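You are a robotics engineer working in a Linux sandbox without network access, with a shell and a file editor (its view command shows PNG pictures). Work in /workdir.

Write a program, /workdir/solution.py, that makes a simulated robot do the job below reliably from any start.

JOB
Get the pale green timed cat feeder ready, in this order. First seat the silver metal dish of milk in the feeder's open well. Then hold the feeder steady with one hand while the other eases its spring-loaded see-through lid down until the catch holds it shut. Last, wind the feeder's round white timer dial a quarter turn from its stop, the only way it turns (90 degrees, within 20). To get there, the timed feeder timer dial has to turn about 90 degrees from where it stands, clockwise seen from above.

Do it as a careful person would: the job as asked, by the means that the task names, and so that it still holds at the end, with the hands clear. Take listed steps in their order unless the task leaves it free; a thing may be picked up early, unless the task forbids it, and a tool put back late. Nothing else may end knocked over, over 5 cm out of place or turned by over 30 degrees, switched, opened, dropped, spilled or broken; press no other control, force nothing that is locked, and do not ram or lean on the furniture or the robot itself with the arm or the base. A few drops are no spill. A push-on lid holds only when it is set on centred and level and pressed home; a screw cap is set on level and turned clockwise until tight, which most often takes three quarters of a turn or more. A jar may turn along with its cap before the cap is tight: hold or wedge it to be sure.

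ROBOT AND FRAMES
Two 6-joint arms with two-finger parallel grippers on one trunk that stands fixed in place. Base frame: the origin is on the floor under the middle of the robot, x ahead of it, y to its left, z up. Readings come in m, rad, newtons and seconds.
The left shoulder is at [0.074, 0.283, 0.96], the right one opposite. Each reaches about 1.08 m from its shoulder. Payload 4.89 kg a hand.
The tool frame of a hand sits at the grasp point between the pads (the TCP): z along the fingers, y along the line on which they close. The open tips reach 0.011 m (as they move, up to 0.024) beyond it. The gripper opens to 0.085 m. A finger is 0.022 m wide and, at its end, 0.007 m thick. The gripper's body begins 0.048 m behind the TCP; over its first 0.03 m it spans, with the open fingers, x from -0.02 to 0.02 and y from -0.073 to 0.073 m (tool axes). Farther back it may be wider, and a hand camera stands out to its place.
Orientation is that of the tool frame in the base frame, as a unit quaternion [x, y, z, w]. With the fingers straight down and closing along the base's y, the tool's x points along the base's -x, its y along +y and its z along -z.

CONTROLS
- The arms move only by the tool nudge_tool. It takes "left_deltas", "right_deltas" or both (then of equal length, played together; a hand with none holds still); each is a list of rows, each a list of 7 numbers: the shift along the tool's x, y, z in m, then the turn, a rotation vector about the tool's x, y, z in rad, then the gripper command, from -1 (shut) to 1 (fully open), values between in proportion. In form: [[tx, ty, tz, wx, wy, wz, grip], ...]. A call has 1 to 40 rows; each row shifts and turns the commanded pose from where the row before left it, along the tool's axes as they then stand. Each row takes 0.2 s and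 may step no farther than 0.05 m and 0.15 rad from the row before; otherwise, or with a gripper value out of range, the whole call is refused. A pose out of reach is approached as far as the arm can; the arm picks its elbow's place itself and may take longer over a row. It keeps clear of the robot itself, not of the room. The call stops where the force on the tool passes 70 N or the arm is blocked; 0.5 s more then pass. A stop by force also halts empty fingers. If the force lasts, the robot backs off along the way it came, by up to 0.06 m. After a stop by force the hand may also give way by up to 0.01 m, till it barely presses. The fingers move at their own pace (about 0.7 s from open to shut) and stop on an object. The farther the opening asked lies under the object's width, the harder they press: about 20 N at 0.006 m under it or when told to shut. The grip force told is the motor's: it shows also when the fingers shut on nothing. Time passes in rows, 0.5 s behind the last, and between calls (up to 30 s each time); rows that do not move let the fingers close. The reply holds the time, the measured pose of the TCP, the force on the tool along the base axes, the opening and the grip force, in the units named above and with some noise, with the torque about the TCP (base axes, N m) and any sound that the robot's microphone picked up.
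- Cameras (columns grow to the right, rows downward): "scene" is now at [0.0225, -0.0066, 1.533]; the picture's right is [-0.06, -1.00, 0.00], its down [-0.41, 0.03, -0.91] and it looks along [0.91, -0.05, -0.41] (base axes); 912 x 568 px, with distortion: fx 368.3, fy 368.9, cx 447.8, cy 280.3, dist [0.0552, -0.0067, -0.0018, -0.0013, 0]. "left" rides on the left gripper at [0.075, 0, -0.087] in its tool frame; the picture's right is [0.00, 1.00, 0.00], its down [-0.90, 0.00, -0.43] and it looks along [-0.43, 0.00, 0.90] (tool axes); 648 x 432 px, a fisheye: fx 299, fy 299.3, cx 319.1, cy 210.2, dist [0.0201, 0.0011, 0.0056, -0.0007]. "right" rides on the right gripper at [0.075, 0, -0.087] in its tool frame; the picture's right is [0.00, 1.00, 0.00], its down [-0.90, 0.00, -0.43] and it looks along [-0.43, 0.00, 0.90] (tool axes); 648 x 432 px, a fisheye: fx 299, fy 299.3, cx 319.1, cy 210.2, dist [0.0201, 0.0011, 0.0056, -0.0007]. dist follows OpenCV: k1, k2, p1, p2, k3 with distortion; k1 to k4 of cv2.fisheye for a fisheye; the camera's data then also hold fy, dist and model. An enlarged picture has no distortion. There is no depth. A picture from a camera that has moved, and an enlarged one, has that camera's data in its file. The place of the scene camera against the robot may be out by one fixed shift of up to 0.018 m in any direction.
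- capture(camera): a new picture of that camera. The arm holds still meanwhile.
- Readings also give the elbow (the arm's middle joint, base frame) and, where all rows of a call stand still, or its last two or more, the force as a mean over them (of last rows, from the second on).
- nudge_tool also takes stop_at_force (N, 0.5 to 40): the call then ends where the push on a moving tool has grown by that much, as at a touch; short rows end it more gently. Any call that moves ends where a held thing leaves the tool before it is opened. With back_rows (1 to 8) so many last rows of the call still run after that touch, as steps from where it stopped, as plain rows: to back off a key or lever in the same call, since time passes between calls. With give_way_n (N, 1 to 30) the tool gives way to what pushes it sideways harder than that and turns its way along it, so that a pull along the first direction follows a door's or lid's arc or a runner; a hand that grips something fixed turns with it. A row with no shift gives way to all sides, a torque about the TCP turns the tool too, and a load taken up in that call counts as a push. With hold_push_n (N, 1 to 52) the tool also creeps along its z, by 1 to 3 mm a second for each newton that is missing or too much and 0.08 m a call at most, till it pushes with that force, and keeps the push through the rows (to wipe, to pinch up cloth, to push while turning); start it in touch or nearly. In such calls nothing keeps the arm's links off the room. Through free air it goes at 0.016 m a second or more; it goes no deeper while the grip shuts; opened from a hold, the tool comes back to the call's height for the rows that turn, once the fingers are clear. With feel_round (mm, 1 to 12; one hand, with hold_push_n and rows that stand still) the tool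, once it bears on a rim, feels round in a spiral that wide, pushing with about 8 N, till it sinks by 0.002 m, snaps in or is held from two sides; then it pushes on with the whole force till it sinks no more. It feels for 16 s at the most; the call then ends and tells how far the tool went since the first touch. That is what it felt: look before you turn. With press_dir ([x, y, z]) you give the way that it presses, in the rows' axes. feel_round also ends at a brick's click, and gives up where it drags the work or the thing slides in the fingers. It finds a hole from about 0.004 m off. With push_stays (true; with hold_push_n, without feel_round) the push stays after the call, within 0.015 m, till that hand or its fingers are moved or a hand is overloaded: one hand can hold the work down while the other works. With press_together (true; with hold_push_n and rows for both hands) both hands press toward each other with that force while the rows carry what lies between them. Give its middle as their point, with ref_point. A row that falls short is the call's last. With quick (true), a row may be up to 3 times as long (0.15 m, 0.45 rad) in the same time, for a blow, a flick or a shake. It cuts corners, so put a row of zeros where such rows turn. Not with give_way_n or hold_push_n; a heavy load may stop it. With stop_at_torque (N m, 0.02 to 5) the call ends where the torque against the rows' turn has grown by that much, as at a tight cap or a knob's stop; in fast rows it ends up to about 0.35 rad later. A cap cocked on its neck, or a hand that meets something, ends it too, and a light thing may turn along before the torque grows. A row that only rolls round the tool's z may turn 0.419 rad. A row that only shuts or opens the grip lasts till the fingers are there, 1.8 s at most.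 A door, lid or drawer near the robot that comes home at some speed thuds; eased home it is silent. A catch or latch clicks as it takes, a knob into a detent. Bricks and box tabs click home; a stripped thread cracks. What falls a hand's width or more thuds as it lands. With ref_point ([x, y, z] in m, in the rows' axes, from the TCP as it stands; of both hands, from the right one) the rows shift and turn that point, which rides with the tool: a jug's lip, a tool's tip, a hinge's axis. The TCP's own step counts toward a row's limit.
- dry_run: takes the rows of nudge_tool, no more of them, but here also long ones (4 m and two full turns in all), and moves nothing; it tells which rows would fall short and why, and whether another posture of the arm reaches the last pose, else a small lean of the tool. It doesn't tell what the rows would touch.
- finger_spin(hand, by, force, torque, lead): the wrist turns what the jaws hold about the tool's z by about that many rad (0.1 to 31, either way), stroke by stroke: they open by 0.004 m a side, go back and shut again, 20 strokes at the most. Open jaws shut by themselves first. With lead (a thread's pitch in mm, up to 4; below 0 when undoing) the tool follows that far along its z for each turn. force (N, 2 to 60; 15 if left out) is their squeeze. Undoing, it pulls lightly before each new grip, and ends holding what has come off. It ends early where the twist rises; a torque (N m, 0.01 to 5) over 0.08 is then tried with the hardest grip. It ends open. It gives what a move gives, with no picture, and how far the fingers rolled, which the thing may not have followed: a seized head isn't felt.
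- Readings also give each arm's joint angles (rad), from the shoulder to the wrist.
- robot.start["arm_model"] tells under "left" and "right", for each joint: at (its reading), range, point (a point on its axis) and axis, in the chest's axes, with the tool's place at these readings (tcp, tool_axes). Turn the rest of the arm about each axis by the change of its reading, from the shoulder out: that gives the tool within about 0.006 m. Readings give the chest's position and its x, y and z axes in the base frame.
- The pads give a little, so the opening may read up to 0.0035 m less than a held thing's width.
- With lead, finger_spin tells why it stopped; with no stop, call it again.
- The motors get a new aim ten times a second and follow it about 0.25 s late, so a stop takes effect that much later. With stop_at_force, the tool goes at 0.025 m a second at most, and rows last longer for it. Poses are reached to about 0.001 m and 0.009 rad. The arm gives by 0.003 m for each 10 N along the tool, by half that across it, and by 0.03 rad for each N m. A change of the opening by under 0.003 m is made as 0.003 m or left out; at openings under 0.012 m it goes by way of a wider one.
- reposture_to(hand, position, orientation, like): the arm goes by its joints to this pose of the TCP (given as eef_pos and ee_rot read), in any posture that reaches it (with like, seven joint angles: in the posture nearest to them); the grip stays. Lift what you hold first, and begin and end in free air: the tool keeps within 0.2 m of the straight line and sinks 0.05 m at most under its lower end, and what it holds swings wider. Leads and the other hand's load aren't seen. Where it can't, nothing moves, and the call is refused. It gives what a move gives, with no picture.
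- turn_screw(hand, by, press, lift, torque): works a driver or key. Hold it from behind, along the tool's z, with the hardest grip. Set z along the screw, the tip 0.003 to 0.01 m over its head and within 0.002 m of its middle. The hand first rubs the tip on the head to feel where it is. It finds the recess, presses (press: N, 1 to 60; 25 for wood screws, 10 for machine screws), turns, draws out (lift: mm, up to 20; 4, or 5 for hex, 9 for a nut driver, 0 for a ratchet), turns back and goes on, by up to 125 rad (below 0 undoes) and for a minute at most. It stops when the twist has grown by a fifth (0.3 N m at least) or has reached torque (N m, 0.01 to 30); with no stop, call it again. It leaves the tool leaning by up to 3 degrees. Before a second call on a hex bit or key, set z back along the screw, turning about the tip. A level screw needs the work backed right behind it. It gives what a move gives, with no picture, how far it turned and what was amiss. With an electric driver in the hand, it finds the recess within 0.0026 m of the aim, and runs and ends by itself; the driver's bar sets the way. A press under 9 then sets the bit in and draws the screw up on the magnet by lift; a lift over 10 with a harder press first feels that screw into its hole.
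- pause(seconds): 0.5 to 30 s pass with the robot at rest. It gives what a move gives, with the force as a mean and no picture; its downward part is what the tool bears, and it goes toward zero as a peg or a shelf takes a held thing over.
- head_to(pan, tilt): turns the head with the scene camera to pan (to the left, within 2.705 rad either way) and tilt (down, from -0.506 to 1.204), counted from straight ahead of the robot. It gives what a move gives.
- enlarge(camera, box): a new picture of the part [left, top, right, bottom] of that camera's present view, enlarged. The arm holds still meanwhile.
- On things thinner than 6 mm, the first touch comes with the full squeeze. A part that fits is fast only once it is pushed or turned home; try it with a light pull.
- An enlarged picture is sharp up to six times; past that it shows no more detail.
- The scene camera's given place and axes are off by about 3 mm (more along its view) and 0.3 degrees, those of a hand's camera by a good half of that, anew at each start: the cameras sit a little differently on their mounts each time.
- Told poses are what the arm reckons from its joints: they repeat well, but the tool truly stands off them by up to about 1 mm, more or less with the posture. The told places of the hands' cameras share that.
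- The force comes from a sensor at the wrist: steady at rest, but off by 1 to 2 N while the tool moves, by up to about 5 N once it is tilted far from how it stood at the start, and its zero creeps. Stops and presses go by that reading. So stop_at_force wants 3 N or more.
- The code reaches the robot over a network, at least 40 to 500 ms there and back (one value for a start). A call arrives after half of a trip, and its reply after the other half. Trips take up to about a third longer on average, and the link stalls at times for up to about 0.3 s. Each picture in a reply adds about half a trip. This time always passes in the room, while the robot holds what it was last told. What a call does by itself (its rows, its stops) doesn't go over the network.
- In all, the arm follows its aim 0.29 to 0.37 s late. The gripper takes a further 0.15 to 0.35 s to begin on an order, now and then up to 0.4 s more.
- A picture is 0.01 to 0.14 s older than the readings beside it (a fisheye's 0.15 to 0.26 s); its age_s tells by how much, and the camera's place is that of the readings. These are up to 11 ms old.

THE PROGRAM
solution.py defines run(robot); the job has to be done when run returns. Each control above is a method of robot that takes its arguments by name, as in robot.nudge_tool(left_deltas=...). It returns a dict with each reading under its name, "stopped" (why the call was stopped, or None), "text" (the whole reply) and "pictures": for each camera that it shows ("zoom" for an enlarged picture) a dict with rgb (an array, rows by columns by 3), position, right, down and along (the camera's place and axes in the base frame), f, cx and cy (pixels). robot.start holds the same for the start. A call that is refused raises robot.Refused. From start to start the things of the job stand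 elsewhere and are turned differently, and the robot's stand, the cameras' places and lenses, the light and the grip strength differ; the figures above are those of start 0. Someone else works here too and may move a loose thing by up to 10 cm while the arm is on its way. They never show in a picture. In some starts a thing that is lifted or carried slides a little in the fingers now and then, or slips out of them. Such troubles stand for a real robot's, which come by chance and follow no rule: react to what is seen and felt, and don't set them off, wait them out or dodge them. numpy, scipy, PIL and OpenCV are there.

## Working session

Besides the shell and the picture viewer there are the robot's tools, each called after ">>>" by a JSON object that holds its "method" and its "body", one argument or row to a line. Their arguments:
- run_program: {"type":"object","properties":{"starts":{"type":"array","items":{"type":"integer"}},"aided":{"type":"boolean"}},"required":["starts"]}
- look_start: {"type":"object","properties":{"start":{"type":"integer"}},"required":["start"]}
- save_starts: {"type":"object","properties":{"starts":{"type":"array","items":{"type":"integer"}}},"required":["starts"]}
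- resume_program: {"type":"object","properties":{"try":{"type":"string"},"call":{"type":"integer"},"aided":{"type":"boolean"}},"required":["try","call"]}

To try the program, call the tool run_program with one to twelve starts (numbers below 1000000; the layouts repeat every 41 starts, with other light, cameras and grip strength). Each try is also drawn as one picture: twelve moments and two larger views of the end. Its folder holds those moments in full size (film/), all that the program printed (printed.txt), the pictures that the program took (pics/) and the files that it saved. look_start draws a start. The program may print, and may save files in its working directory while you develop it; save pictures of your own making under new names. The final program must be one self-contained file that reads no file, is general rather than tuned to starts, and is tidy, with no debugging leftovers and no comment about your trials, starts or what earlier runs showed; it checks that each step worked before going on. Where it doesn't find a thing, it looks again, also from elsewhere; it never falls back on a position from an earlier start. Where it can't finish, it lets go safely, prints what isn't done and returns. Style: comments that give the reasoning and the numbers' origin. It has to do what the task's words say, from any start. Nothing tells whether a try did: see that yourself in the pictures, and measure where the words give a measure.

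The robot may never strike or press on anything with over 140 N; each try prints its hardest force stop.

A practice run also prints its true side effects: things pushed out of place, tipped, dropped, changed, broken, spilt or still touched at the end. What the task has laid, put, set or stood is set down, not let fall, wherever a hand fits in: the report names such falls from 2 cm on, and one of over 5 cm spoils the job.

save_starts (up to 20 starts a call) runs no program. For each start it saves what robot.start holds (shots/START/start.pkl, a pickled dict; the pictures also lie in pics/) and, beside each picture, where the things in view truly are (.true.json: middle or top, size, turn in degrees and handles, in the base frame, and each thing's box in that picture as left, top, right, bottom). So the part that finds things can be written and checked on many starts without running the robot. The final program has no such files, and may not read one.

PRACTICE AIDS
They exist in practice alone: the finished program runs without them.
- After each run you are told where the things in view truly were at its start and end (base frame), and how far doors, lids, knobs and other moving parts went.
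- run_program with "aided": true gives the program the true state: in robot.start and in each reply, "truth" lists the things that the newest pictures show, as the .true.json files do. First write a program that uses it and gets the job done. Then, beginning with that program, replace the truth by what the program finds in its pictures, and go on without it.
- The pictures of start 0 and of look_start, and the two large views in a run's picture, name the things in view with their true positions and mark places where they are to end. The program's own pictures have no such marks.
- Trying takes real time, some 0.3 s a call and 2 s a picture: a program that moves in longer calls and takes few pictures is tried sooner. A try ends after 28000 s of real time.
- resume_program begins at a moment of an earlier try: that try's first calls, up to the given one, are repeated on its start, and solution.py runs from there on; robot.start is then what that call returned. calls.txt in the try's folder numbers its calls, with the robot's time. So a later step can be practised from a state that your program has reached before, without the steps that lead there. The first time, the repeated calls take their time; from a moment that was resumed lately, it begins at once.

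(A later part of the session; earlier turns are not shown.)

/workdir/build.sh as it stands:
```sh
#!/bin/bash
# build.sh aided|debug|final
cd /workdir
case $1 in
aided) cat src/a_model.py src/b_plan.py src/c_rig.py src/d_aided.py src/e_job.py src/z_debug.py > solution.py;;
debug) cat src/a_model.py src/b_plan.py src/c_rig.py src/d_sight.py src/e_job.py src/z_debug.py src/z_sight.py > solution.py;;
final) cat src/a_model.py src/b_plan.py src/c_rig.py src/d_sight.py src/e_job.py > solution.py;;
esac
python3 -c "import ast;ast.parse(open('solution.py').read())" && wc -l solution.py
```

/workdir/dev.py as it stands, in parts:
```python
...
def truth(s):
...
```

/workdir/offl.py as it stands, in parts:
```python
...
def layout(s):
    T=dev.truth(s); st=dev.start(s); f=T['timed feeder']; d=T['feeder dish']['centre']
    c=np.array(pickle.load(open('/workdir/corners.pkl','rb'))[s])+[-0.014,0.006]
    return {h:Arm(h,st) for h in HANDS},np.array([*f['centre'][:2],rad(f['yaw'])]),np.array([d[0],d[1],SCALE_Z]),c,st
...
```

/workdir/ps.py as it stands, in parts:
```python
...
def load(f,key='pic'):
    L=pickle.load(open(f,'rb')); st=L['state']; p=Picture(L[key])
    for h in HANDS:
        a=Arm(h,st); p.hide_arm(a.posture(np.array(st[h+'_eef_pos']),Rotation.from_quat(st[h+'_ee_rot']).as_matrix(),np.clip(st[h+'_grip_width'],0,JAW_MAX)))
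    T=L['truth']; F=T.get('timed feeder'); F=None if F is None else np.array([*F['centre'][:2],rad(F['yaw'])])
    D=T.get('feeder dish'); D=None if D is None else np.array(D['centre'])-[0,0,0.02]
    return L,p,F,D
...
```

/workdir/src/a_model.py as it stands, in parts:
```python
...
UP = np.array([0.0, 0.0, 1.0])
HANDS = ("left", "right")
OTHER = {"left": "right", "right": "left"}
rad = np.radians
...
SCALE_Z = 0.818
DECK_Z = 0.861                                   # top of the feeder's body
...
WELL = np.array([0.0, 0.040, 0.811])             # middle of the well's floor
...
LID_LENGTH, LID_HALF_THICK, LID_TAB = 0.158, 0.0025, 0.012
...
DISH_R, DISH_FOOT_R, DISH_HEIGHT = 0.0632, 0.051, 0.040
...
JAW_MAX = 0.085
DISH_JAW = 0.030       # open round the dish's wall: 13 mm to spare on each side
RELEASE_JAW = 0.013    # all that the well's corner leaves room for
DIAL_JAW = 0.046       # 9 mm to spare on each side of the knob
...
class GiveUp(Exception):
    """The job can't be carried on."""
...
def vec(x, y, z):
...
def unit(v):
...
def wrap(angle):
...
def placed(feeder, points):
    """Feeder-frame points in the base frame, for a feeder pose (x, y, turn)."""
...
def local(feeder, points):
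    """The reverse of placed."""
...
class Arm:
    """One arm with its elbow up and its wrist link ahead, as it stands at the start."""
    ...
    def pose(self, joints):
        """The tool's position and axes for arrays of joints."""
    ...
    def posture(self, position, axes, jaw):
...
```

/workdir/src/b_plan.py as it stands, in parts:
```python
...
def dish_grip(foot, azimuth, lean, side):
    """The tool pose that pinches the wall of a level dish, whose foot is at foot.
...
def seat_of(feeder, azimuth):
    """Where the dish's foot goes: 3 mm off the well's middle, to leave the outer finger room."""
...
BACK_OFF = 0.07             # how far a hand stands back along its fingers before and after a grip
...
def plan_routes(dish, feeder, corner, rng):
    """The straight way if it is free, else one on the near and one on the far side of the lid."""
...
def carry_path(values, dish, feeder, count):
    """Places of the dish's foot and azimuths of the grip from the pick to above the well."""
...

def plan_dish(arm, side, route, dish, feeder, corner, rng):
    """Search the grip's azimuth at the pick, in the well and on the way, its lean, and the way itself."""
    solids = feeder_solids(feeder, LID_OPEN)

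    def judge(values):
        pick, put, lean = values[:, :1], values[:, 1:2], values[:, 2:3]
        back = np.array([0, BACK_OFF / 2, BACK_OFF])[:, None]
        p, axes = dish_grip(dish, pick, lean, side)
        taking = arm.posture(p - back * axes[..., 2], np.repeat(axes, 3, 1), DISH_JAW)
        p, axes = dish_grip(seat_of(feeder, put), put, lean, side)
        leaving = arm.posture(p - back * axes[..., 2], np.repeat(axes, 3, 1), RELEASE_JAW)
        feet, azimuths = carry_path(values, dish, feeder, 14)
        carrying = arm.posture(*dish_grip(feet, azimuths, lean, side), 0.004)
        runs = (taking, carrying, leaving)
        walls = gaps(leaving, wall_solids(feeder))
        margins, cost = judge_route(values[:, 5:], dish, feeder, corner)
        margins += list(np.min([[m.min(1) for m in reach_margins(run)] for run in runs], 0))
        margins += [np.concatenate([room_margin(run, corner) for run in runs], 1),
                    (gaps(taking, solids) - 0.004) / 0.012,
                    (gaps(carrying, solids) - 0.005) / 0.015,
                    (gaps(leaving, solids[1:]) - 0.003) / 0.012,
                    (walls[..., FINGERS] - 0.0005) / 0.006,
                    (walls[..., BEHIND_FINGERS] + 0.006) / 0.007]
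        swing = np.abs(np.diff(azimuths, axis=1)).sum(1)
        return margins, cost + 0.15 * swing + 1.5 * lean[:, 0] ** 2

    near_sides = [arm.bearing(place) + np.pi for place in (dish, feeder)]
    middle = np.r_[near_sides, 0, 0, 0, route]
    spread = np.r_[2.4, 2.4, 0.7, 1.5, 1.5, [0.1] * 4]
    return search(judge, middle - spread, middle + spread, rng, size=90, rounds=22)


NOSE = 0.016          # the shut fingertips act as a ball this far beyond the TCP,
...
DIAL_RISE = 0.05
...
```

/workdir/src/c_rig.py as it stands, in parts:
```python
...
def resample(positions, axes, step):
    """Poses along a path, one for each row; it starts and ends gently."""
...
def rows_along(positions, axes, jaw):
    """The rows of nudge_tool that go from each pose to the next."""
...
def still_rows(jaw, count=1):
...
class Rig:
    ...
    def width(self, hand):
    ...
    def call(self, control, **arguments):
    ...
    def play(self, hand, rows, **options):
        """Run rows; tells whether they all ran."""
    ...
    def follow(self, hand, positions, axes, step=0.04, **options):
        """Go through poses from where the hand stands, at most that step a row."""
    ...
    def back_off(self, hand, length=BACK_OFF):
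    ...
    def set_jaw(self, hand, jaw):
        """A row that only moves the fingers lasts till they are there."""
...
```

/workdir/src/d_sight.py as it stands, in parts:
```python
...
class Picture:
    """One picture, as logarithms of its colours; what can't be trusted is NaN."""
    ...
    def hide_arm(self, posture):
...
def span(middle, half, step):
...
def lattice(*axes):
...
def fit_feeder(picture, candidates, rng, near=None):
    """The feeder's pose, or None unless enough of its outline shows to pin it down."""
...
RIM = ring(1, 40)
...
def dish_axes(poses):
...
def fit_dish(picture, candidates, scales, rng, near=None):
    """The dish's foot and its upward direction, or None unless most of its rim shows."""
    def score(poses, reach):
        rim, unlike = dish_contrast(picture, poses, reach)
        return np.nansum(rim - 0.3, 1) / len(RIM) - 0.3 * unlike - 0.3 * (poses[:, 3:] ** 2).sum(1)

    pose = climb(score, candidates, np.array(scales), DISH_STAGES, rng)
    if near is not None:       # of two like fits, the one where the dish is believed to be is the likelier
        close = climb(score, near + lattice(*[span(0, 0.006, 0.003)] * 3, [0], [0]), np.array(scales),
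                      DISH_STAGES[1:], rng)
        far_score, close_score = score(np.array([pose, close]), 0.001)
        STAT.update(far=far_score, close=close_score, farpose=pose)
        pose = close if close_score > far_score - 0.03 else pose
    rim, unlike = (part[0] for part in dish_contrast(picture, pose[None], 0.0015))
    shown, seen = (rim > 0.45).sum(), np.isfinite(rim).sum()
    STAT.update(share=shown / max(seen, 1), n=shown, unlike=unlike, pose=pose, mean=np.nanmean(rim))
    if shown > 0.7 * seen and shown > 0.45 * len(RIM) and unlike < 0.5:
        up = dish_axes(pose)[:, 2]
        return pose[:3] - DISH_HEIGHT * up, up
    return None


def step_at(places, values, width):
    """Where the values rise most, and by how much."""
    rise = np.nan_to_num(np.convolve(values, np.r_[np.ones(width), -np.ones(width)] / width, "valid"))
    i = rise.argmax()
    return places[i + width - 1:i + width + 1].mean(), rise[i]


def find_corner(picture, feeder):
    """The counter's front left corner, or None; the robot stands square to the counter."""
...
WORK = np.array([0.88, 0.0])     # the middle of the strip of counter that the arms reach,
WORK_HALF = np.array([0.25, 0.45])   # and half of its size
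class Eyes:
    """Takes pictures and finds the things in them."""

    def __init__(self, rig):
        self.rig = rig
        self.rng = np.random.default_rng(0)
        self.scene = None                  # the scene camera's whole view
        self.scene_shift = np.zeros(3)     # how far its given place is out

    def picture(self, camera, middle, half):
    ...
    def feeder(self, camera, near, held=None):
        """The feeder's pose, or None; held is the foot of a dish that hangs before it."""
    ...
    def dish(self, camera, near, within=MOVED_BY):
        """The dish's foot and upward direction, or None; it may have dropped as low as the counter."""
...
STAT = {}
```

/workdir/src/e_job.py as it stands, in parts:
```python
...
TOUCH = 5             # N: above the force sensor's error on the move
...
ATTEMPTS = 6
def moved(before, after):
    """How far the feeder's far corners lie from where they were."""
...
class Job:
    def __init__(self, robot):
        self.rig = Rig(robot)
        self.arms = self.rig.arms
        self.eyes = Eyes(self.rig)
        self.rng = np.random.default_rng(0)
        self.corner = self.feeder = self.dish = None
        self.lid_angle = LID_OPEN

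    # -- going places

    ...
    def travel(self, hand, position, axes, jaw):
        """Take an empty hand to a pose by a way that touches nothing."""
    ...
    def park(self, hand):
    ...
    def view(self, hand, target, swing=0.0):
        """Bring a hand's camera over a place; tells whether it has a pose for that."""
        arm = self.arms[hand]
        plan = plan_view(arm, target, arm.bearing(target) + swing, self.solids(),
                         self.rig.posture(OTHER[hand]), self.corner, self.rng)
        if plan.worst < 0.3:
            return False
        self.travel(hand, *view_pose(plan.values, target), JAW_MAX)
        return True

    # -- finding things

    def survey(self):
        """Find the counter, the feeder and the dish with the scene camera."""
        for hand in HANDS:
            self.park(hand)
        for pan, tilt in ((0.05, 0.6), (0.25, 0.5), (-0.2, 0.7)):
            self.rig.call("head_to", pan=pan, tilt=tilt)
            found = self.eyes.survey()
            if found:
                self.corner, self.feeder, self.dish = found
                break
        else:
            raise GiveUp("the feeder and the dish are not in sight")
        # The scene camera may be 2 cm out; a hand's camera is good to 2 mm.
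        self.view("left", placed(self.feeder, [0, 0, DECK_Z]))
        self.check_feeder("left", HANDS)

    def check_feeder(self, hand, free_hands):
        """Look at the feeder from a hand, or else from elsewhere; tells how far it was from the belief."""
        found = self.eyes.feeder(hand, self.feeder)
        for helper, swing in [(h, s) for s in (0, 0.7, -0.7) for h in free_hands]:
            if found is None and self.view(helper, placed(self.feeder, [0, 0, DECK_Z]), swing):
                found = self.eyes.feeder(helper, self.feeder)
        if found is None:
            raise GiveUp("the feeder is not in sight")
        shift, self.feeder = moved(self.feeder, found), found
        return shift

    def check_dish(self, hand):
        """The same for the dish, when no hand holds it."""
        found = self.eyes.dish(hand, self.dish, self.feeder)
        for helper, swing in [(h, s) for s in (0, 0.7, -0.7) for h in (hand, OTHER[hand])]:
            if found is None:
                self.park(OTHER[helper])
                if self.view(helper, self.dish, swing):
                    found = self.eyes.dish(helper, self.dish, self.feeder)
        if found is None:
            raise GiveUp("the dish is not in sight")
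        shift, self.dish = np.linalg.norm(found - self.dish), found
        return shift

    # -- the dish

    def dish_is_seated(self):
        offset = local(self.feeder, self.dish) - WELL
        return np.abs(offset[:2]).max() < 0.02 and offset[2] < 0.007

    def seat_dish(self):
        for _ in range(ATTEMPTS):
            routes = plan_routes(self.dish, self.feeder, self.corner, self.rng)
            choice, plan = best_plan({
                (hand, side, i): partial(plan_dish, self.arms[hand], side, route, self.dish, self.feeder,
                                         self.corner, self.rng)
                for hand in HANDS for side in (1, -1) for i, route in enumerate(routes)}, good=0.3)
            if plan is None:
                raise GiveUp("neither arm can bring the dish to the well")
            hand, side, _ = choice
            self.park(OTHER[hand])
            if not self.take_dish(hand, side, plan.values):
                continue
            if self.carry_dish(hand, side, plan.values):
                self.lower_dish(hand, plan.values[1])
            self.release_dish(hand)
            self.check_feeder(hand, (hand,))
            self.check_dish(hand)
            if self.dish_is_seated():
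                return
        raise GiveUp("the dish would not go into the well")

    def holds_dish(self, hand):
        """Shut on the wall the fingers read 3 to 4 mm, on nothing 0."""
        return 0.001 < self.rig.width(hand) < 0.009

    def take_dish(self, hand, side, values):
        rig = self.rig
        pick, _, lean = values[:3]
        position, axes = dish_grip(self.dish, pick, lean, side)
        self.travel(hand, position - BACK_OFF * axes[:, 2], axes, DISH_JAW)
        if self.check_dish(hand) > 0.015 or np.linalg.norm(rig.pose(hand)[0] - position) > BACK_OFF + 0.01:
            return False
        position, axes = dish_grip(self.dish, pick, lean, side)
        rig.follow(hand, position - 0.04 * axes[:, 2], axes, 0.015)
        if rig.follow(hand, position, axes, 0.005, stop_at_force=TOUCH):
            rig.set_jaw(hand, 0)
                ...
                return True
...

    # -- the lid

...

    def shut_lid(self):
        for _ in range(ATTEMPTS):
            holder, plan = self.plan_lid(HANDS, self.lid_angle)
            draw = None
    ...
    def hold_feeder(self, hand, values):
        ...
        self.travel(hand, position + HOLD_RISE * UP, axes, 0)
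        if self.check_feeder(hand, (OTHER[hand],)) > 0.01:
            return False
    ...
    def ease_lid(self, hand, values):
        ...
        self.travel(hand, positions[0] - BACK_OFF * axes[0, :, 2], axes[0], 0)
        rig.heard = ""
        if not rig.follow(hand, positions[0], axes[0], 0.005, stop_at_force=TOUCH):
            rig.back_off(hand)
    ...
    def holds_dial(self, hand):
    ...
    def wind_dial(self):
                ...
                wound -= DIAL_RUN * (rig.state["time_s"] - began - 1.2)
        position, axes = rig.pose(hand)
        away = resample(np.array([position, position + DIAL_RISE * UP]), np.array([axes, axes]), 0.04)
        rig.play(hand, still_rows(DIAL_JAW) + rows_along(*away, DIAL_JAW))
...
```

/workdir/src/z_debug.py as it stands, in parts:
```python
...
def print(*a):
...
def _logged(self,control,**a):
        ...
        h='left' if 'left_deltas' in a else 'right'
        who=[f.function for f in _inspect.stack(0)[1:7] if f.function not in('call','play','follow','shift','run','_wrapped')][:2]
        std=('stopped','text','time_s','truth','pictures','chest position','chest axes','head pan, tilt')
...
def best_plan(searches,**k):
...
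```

```bash
cd /workdir && python3 - <<'E'
p='src/d_sight.py'; s=open(p).read()
old=s[s.index('    if shown > 0.7 * seen'):s.index('def step_at')]
new='''    found = shown > 0.7 * seen and shown > 0.45 * len(RIM) and unlike < 0.5
    return (pose[:3] - DISH_HEIGHT * UP, dish_axes(pose)[:, 2]) if found else None


'''
s=s.replace(old,new)
s=s.replace('''"""The dish's foot and its upward direction, or None unless most of its rim shows."""''','''"""The dish's foot (as if it were level) and its upward direction; None unless most of its rim shows."""''')
open(p,'w').write(s)

p='src/b_plan.py'; s=open(p).read()
s=s.replace('''def plan_dish(arm, side, route, dish, feeder, corner, rng):
    """Search the grip's azimuth at the pick, in the well and on the way, its lean, and the way itself."""
''','''def plan_dish(arm, side, route, dish, feeder, corner, rng, held=None):
    """Search the grip's azimuth at the pick, in the well and on the way, its lean, and the way itself.

    For a dish that is in the fingers already, held gives the azimuth and the lean.
    """
''')
old=s[s.index('        p, axes = dish_grip(dish, pick, lean, side)'):s.index('        runs = (taking, carrying, leaving)')]
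new='''        feet, azimuths = carry_path(values, dish, feeder, 14)
        taking = carrying = arm.posture(*dish_grip(feet, azimuths, lean, side), 0.004)
        if held is None:
            p, axes = dish_grip(dish, pick, lean, side)
            taking = arm.posture(p - back * axes[..., 2], np.repeat(axes, 3, 1), DISH_JAW)
        p, axes = dish_grip(seat_of(feeder, put), put, lean, side)
        leaving = arm.posture(p - back * axes[..., 2], np.repeat(axes, 3, 1), RELEASE_JAW)
'''
s=s.replace(old,new)
s=s.replace('''    spread = np.r_[2.4, 2.4, 0.7, 1.5, 1.5, [0.1] * 4]
''','''    spread = np.r_[2.4, 2.4, 0.7, 1.5, 1.5, [0.1] * 4]
    if held is not None:
        middle[[0, 2]], spread[[0, 2]] = held, 0
''')
open(p,'w').write(s)

p='src/e_job.py'; s=open(p).read()
s=s.replace('''        self.corner = self.feeder = self.dish = None
''','''        self.corner = self.feeder = self.dish = None
        self.dish_up = UP
        self.in_hand = self.trail = None       # the held dish's foot in the tool frame; the way it has come
''')
old=s[s.index('    # -- finding things'):s.index('    # -- the lid')]
new='''    # -- finding things

    def survey(self):
        """Find the counter, the feeder and the dish with the scene camera."""
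        for hand in HANDS:
            self.park(hand)
        for pan, tilt in ((0.05, 0.6), (0.25, 0.5), (-0.2, 0.7), (0.1, 0.75)):
            self.rig.call("head_to", pan=pan, tilt=tilt)
            found = self.eyes.survey()
            if found is None:
                continue
            self.corner, self.feeder, self.dish = found
            # The scene camera is up to 25 mm out, a hand's camera 3 mm. More means that the feeder was moved.
            if self.check_feeder((), HANDS) < 0.035:
                shift = np.r_[(self.feeder - found[1])[:2], 0]
                self.eyes.scene_shift = shift
                self.corner, self.dish = self.corner + shift[:2], self.dish + shift
                return
        raise GiveUp("the feeder and the dish are not in sight")

    def look_for(self, find, target, cameras, free_hands):
        """Look with the cameras as they stand, then with the free hands from three sides."""
        for camera in cameras:
            found = find(camera)
            if found is not None:
                return found
        for hand in free_hands:
            self.park(hand)
        for swing in (0, 0.7, -0.7):
            for hand in free_hands:
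                if self.view(hand, target, swing):
                    found = find(hand)
                    self.park(hand)
                    if found is not None:
                        return found
        return None

    def check_feeder(self, cameras, free_hands):
        """Find the feeder anew; tells how far it was from the belief."""
        held = None if self.in_hand is None else self.dish
        found = self.look_for(lambda camera: self.eyes.feeder(camera, self.feeder, held),
                              placed(self.feeder, [0, 0, DECK_Z]), cameras, free_hands)
        if found is None:
            raise GiveUp("the feeder is not in sight")
        shift, self.feeder = moved(self.feeder, found), found
        return shift

    def check_dish(self, hand):
        """The same for the dish, when no hand holds it."""
        found = (self.look_for(lambda camera: self.eyes.dish(camera, self.dish), self.dish, (hand,), HANDS)
                 or self.eyes.dish("scene", np.r_[WORK, SCALE_Z], WORK_HALF.max()))
        if found is None:
            raise GiveUp("the dish is not in sight")
        shift = np.linalg.norm(found[0] - self.dish)
        self.dish, self.dish_up = found
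        return shift

    # -- the dish

    def dish_is_seated(self):
        """Caught on the well's edge, it would lie 20 mm higher or more, and aslant."""
        offset = local(self.feeder, self.dish) - WELL
        return np.abs(offset[:2]).max() < 0.025 and offset[2] < 0.012 and self.dish_up[2] > np.cos(rad(10))

    def plan_dish(self, grips, dish, held=None):
        routes = plan_routes(dish, self.feeder, self.corner, self.rng)
        return best_plan({(hand, side, i): partial(plan_dish, self.arms[hand], side, route, dish, self.feeder,
                                                   self.corner, self.rng, held)
                          for hand, side in grips for i, route in enumerate(routes)}, good=0.3)

    def seat_dish(self):
        for _ in range(ATTEMPTS):
            choice, plan = self.plan_dish([(hand, side) for hand in HANDS for side in (1, -1)], self.dish)
            if plan is None:
                raise GiveUp("neither arm can bring the dish to the well")
            hand, side, _ = choice
            self.park(OTHER[hand])
            if self.take_dish(hand, side, plan.values):
                try:
                    self.bring_dish(hand, side, plan.values)
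                finally:
                    self.release_dish(hand)
                self.check_feeder((hand, "scene"), HANDS)
                self.check_dish(hand)
            if self.dish_is_seated():
                return
        raise GiveUp("the dish would not go into the well")

    def holds_dish(self, hand):
        """Shut on the wall the fingers read 3 to 5 mm, on nothing 0."""
        return 0.001 < self.rig.width(hand) < 0.009

    def take_dish(self, hand, side, values):
        """Pinch the dish's wall; tells whether it is in the fingers."""
        rig = self.rig
        pick, _, lean = values[:3]
        position, axes = dish_grip(self.dish, pick, lean, side)
        ready = position - BACK_OFF * axes[:, 2]
        self.travel(hand, ready, axes, DISH_JAW)
        shifts = self.check_feeder(("scene", hand), (OTHER[hand],)), self.check_dish(hand)
        if max(*shifts, np.linalg.norm(rig.pose(hand)[0] - ready)) > 0.015 or self.dish_is_seated():
            return False
        # A dish that has slipped onto an edge lies aslant, with its rim higher or lower on this side.
        foot = self.dish - DISH_R * (vec(np.cos(pick), np.sin(pick), 0) @ self.dish_up) * UP
        position, axes = dish_grip(foot, pick, lean, side)
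        rig.follow(hand, position - 0.04 * axes[:, 2], axes, 0.015)
        if rig.follow(hand, position, axes, 0.005, stop_at_force=TOUCH):
            rig.set_jaw(hand, 0)
            if self.holds_dish(hand):
                self.dish, self.in_hand = foot, (foot - position) @ axes
                self.trail = position[None], axes[None]
                return True
            rig.set_jaw(hand, DISH_JAW)
        rig.back_off(hand)
        self.check_dish(hand)
        return False

    def move_dish(self, hand, positions, axes, step, **options):
        """Move the hand that holds the dish; tells whether it got there with the dish."""
        arrived = self.rig.follow(hand, positions, axes, step, **options)
        position, axes = self.rig.pose(hand)
        self.dish = position + axes @ self.in_hand
        return arrived and self.holds_dish(hand)

    def bring_dish(self, hand, side, values):
        """Carry the dish to above the well and lower it, until it stands there or has slipped away."""
        start = self.dish
        for _ in range(3):
            feet, azimuths = carry_path(values, start, self.feeder, 40)
            positions, axes = dish_grip(feet, azimuths, values[2], side)
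            self.trail = np.vstack([self.trail[0], positions]), np.vstack([self.trail[1], axes])
            if not (self.move_dish(hand, positions[0], axes[0], 0.008)
                    and self.move_dish(hand, positions, axes, 0.02)):
                return
            if self.check_feeder((hand, "scene"), (OTHER[hand],)) < 0.015 and self.lower_dish(hand, values[1]):
                return
            # The feeder was moved, or the dish met its edge: go on from here.
            start = np.r_[self.dish[:2], SCALE_Z]
            _, plan = self.plan_dish([(hand, side)], start, held=values[1:3])
            if plan is None or not self.holds_dish(hand):
                return
            values = plan.values

    def lower_dish(self, hand, azimuth):
        """Lower the dish until it touches; tells whether that was on the well's floor."""
        position, axes = self.rig.pose(hand)
        seen = self.eyes.dish(hand, self.dish, 0.03)
        if seen and np.linalg.norm(seen[0] - self.dish) > 0.007:      # it has slid in the fingers
            self.in_hand = (seen[0] - position) @ axes
        seat = seat_of(self.feeder, azimuth) - axes @ self.in_hand
        self.move_dish(hand, np.r_[seat[:2], position[2]], axes, 0.01)
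        if self.move_dish(hand, seat + 0.012 * UP, axes, 0.005, stop_at_force=TOUCH):
            self.move_dish(hand, seat - 0.01 * UP, axes, 0.0015, stop_at_force=TOUCH - 1)
        # The dish can only meet the well's edge while it is 25 mm or more above the floor.
        if self.dish[2] > WELL[2] + 0.022:
            return False
        self.trail = None
        return True

    def release_dish(self, hand):
        """Let go; a dish that doesn't stand in the well first goes back the way it came."""
        if self.trail is not None and self.holds_dish(hand):
            positions, axes = self.trail
            reached = np.linalg.norm(positions - self.rig.pose(hand)[0], axis=1).argmin()
            way = slice(max(reached, 1), 0, -1)
            if self.move_dish(hand, positions[way], axes[way], 0.015):
                self.move_dish(hand, positions[0] - 0.01 * UP, axes[0], 0.0015, stop_at_force=TOUCH - 1)
        self.in_hand = self.trail = None
        self.rig.set_jaw(hand, RELEASE_JAW)
        self.rig.back_off(hand)

'''
s=s.replace(old,new)
s=s.replace('''    def shut_lid(self):
        for _''','''    def shut_lid(self):
        self.rig.heard = ""
        for _''').replace('''        rig.heard = ""
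        if not rig.follow(hand, positions[0], axes[0], 0.005''','''        if not rig.follow(hand, positions[0], axes[0], 0.005''')
s=s.replace("self.check_feeder(hand, (OTHER[hand],)) > 0.01:",'self.check_feeder((hand, "scene"), (OTHER[hand],)) > 0.012:')
old=s[s.index('        position, axes = rig.pose(hand)\n        away'):]
new='''        self.leave(hand, DIAL_JAW)

    def leave(self, hand, jaw):
        """Open the fingers and take the hand up and back, in one call."""
        position, axes = self.rig.pose(hand)
        back = 0.04 * unit((self.arms[hand].base - position) * [1, 1, 0])
        way = position + np.array([0 * UP, DIAL_RISE * UP, (DIAL_RISE + 0.03) * UP + back])
        self.rig.play(hand, still_rows(jaw) + rows_along(*resample(way, np.array([axes] * 3), 0.04), jaw))

    def let_go(self):
        """Take both hands off the work."""
        for hand in HANDS:
            if self.rig.pose(hand)[0][2] < DECK_Z + LID_LENGTH:
                self.leave(hand, DIAL_JAW if self.holds_dial(hand) else self.rig.jaws[hand])


def run(robot):
    job = Job(robot)
    steps = [("seating the dish", job.seat_dish), ("shutting the lid", job.shut_lid),
             ("winding the dial", job.wind_dial)]
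    try:
        job.survey()
        while steps:
            steps[0][1]()
            steps.pop(0)
    except (GiveUp, robot.Refused) as reason:
        print(f"Not done: {', '.join(name for name, _ in steps)} ({reason})")
        job.let_go()
'''
s=s.replace(old,new)
open(p,'w').write(s)
E
cat > src/z_sight.py <<'E'

import pickle as _pickle
_seen={}
_count=[0]
def _things(self): return {t['name']:t for t in self.rig.state.get('truth') or []}
_picture=Eyes.picture
def _pic(self,camera,*a):
    p=_picture(self,camera,*a); self.last=p
    for n,t in _things(self).items():
        c=t.get('centre')
        if c is not None and n not in('timed feeder lid','timed feeder timer dial'):
            if n in _seen and np.linalg.norm(np.subtract(c,_seen[n]))>0.006 and n!='feeder dish': print('   !!! TRUE MOVE',n,_seen[n],c)
            _seen[n]=c
    return p
Eyes.picture=_pic
def _save(self,what,camera,near,extra=None):
    _pickle.dump(dict(cam=camera,what=what,belief=near,extra=extra,shift=self.scene_shift,pic=self.last.data,truth=_things(self),state={k:v for k,v in self.rig.state.items() if k not in('pictures','truth')}),open(f'look_{_count[0]:02d}_{what}_{camera}.pkl','wb')); _count[0]+=1
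def _tf(self):
    f=_things(self).get('timed feeder'); return None if f is None else np.array([*f['centre'][:2],rad(f['yaw'])])
def _ef(a,b): return None if a is None or b is None else np.round(np.r_[(a-b)[:2]*1000,np.degrees(wrap(a[2]-b[2]))],1)
_feeder,_dish,_survey=Eyes.feeder,Eyes.dish,Eyes.survey
def _f(self,camera,near,held=None):
    r=_feeder(self,camera,near,held); _save(self,'feeder',camera,near,held)
    print('   SEE feeder',_count[0]-1,camera,'ok' if r is not None else 'FAIL',STAT['pose'],'vs belief',_ef(STAT['pose'],near),'vs true',_ef(STAT['pose'],_tf(self)),'share %.2f firm %.1f n %d'%(STAT['share'],STAT['firm'],STAT['n']))
    return r
def _d(self,camera,near,*a):
    r=_dish(self,camera,near,*a); _save(self,'dish',camera,near); d=_things(self).get('feeder dish'); p=STAT['pose'][:3]-DISH_HEIGHT*UP
    print('   SEE dish',_count[0]-1,camera,'ok' if r is not None else 'FAIL',p,'vs belief',np.round((p-near)*1000,1),'vs true',None if d is None else (np.round((p-d['centre']+0.02*UP)*1000,1),d['tilt']),'tilt',np.round(np.degrees(STAT['pose'][3:]),1),'share %.2f n %d'%(STAT['share'],STAT['n']))
    return r
def _s(self):
    r=_survey(self); _save(self,'survey','scene',None,self.scene.data)
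    print('   SEE survey',r,None if r is None else _ef(r[1],_tf(self))); return r
Eyes.feeder,Eyes.dish,Eyes.survey=_f,_d,_s
E
sed -i "s/('call','play','follow','shift','run','_wrapped')/('call','play','follow','shift','run','_wrapped','move_dish')/" src/z_debug.py
./build.sh debug
python3 - <<'E'
# true corners for offline tests
import sys; sys.argv=['x']
from ps import *
import dev
rng=np.random.default_rng(0); res={}
for s in range(40):
    st=dev.start(s); T=dev.truth(s); p=Picture(st['pictures']['scene'])
    for h in HANDS: p.hide_arm(Arm(h,st).posture(np.array(st[h+'_eef_pos']),Rotation.from_quat(st[h+'_ee_rot']).as_matrix(),JAW_MAX))
    F=np.array([*T['timed feeder']['centre'][:2],rad(T['timed feeder']['yaw'])])
    sh=span(0,0.04,0.02); fit_feeder(p,F+lattice(sh,sh,[0]),rng); f=STAT['pose']
    c=find_corner(Picture(st['pictures']['scene']),f)+(F-f)[:2]
    res[s]=c; print(s,np.round(c*1000),end='; ')
pickle.dump(res,open('corners2.pkl','wb'))
E
sed -i "s#corners.pkl','rb'))\[s\])+\[-0.014,0.006\]#corners2.pkl','rb'))[s])#" offl.py; grep corners offl.py
```

```text
1484 solution.py
0 [726. 315.]; 1 [726. 314.]; 2 [675. 317.]; 3 [625. 265.]; 4 [677. 264.]; 5 [674. 264.]; 6 [675. 214.]; 7 [627. 314.]; 8 [727. 216.]; 9 [728. 266.]; 10 [724. 265.]; 11 [678. 267.]; 12 [674. 269.]; 13 [675. 213.]; 14 [628. 267.]; 15 [676. 264.]; 16 [676. 318.]; 17 [678. 317.]; 18 [678. 214.]; 19 [624. 271.]; 20 [673. 214.]; 21 [728. 216.]; 22 [723. 266.]; 23 [623. 267.]; 24 [728. 314.]; 25 [675. 266.]; 26 [724. 263.]; 27 [675. 316.]; 28 [627. 216.]; 29 [631. 266.]; 30 [679. 315.]; 31 [674. 265.]; 32 [730. 263.]; 33 [679. 212.]; 34 [725. 316.]; 35 [674. 317.]; 36 [625. 268.]; 37 [676. 264.]; 38 [676. 213.]; 39 [677. 214.];     c=np.array(pickle.load(open('/workdir/corners2.pkl','rb'))[s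])
```

```bash
cd /workdir && export OMP_NUM_THREADS=1; (python3 offl.py dish > dish.txt &  python3 offl.py lid > lid.txt; wait); cut -d'|' -f1 dish.txt | paste - <(cut -d'|' -f1 lid.txt | cut -d' ' -f3-)
```

```text
0 -90 1.1/0.69 1.1/0.69 2.7/0.30 2.7/0.30 	50.1/-1.61 1.3/0.34 
1 -84 0.8/0.69 0.8/0.70 1.7/0.36 1.7/0.36 	55.8/-1.73 0.0/0.98 
2 -178 1.2/0.69 1.2/0.70 74.4/-2.39 71.6/-2.30 1.3/0.70 1.3/0.68 74.5/-2.39 72.0/-2.30 	0.0/0.93 67.3/-3.84 
3 -95 1.0/0.69 0.9/0.70 1.0/0.70 0.9/0.70 0.9/0.70 0.9/0.69 0.9/0.69 0.9/0.70 	0.0/1.08 0.1/0.94 
4 -78 0.8/0.69 0.8/0.70 0.8/0.69 0.8/0.70 	22.8/-1.31 0.0/0.96 
5 -91 1.1/0.69 1.1/0.69 2.0/0.35 2.0/0.36 	50.2/-1.81 0.4/0.52 
6 48 1.9/0.46 9.7/-0.21 1.8/0.45 2.1/0.33 	0.9/0.47 0.1/0.99 
7 180 2.1/0.68 2.1/0.69 3.3/0.34 3.1/0.35 26.0/-0.92 25.7/-0.90 34.6/-1.39 35.5/-1.49 	0.0/0.98 0.5/0.37 
8 140 4.7/0.43 4.8/0.36 4.8/0.49 5.0/0.35 12.8/-0.45 17.4/-0.81 18.7/-0.62 2.5/0.34 	0.0/1.03 5.3/0.05 
9 145 2.7/0.67 2.7/0.68 31.1/-0.88 29.3/-0.87 28.4/-1.16 32.1/-1.44 46.3/-1.56 59.7/-1.57 	0.0/0.99 60.7/-2.27 
10 151 2.5/0.68 2.6/0.67 25.2/-0.62 19.7/-0.37 32.4/-1.03 44.5/-1.44 71.7/-2.10 69.1/-1.82 	0.0/1.01 39.2/-1.40 
11 18 1.5/0.65 1.3/0.69 1.1/0.68 1.1/0.69 	0.0/0.99 0.0/1.00 
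12 -60 1.0/0.70 1.0/0.69 1.3/0.46 1.2/0.53 	56.6/-1.36 0.0/1.02 
13 177 2.1/0.43 2.1/0.45 1.9/0.55 2.0/0.53 37.4/-2.16 36.8/-2.13 38.0/-2.16 36.7/-2.13 	0.0/1.02 0.2/0.99 
14 -101 1.0/0.64 0.9/0.68 0.9/0.69 0.9/0.69 	0.0/1.01 0.8/0.39 
15 84 1.8/0.47 1.9/0.36 13.4/-0.58 13.6/-0.49 1.8/0.45 1.9/0.39 13.4/-0.58 13.7/-0.47 	3.2/0.21 0.7/0.53 
16 -29 1.1/0.69 1.2/0.70 3.3/0.29 3.8/0.26 	101.7/-4.28 0.0/0.96 
17 -91 1.2/0.70 1.2/0.68 1.2/0.69 1.2/0.69 1.2/0.70 1.2/0.69 1.2/0.70 1.2/0.70 	0.2/0.84 0.1/0.91 
18 -35 1.8/0.50 1.7/0.51 1.3/0.70 1.3/0.69 	42.8/-1.58 0.0/1.02 
19 6 1.0/0.69 1.0/0.69 1.0/0.69 0.9/0.70 	0.0/0.95 0.0/1.02 
20 -130 1.0/0.70 1.0/0.69 1.0/0.69 1.0/0.70 1.1/0.69 1.1/0.69 1.1/0.69 1.1/0.67 	0.0/0.99 33.1/-1.56 
21 129 4.4/0.31 6.8/0.17 35.8/-1.39 37.3/-1.05 30.5/-1.60 36.3/-1.56 34.1/-1.40 47.2/-1.48 	0.5/0.57 105.8/-4.20 
22 111 21.3/-0.88 17.1/-0.64 1.7/0.46 11.0/-0.34 	0.0/1.00 1.0/0.34 
23 -72 0.9/0.69 0.9/0.68 0.9/0.69 0.9/0.69 	26.5/-1.36 0.0/0.97 
24 -82 0.9/0.70 0.9/0.65 1.9/0.36 1.8/0.36 	65.1/-2.24 0.1/0.97 
25 18 1.3/0.66 1.2/0.69 1.1/0.68 1.1/0.68 	0.1/0.86 0.0/1.00 
26 79 1.6/0.48 1.7/0.39 1.5/0.46 3.8/0.19 	1.4/0.35 0.1/0.97 
27 179 4.0/0.69 3.7/0.68 3.7/0.62 4.1/0.46 2.7/0.62 17.4/-0.85 10.6/-0.29 14.5/-0.59 	0.0/1.00 0.3/0.65 
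28 -100 0.8/0.70 0.8/0.70 0.8/0.69 0.8/0.69 	0.1/0.94 0.7/0.51 
29 -8 1.1/0.69 1.1/0.69 4.6/0.21 5.1/0.15 	10.9/-0.20 0.0/0.98 
30 105 0.9/0.68 1.0/0.63 1.6/0.45 3.0/0.29 	0.0/1.03 0.1/0.93 
31 -132 0.9/0.68 0.9/0.69 1.9/0.39 1.5/0.36 0.9/0.64 0.9/0.69 1.6/0.38 1.6/0.39 	0.0/1.06 24.7/-1.43 
32 96 1.3/0.67 1.8/0.37 1.6/0.46 2.6/0.29 	0.0/1.02 0.1/0.99 
33 82 1.7/0.60 2.1/0.38 1.8/0.47 1.3/0.61 	0.0/1.02 0.0/0.97 
34 -105 0.9/0.70 1.0/0.70 19.9/-0.69 19.9/-0.70 	33.4/-1.49 39.0/-1.44 
35 114 1.7/0.43 2.0/0.39 28.1/-0.97 33.8/-1.55 3.5/0.25 2.0/0.39 27.7/-1.02 27.9/-0.89 	0.0/0.97 38.7/-1.96 
36 -24 1.2/0.69 1.2/0.70 1.2/0.70 1.2/0.69 	0.7/0.49 0.0/1.03 
37 -157 1.8/0.69 1.6/0.68 1.5/0.69 1.6/0.66 37.8/-1.32 40.6/-1.70 48.6/-1.58 46.5/-1.48 	0.0/1.04 0.2/0.85 
38 -73 1.8/0.40 2.0/0.41 1.4/0.70 1.4/0.70 	30.2/-1.80 0.0/1.00 
39 2 1.0/0.68 1.0/0.69 1.5/0.42 1.5/0.43 	2.0/0.30 0.0/1.00 
```

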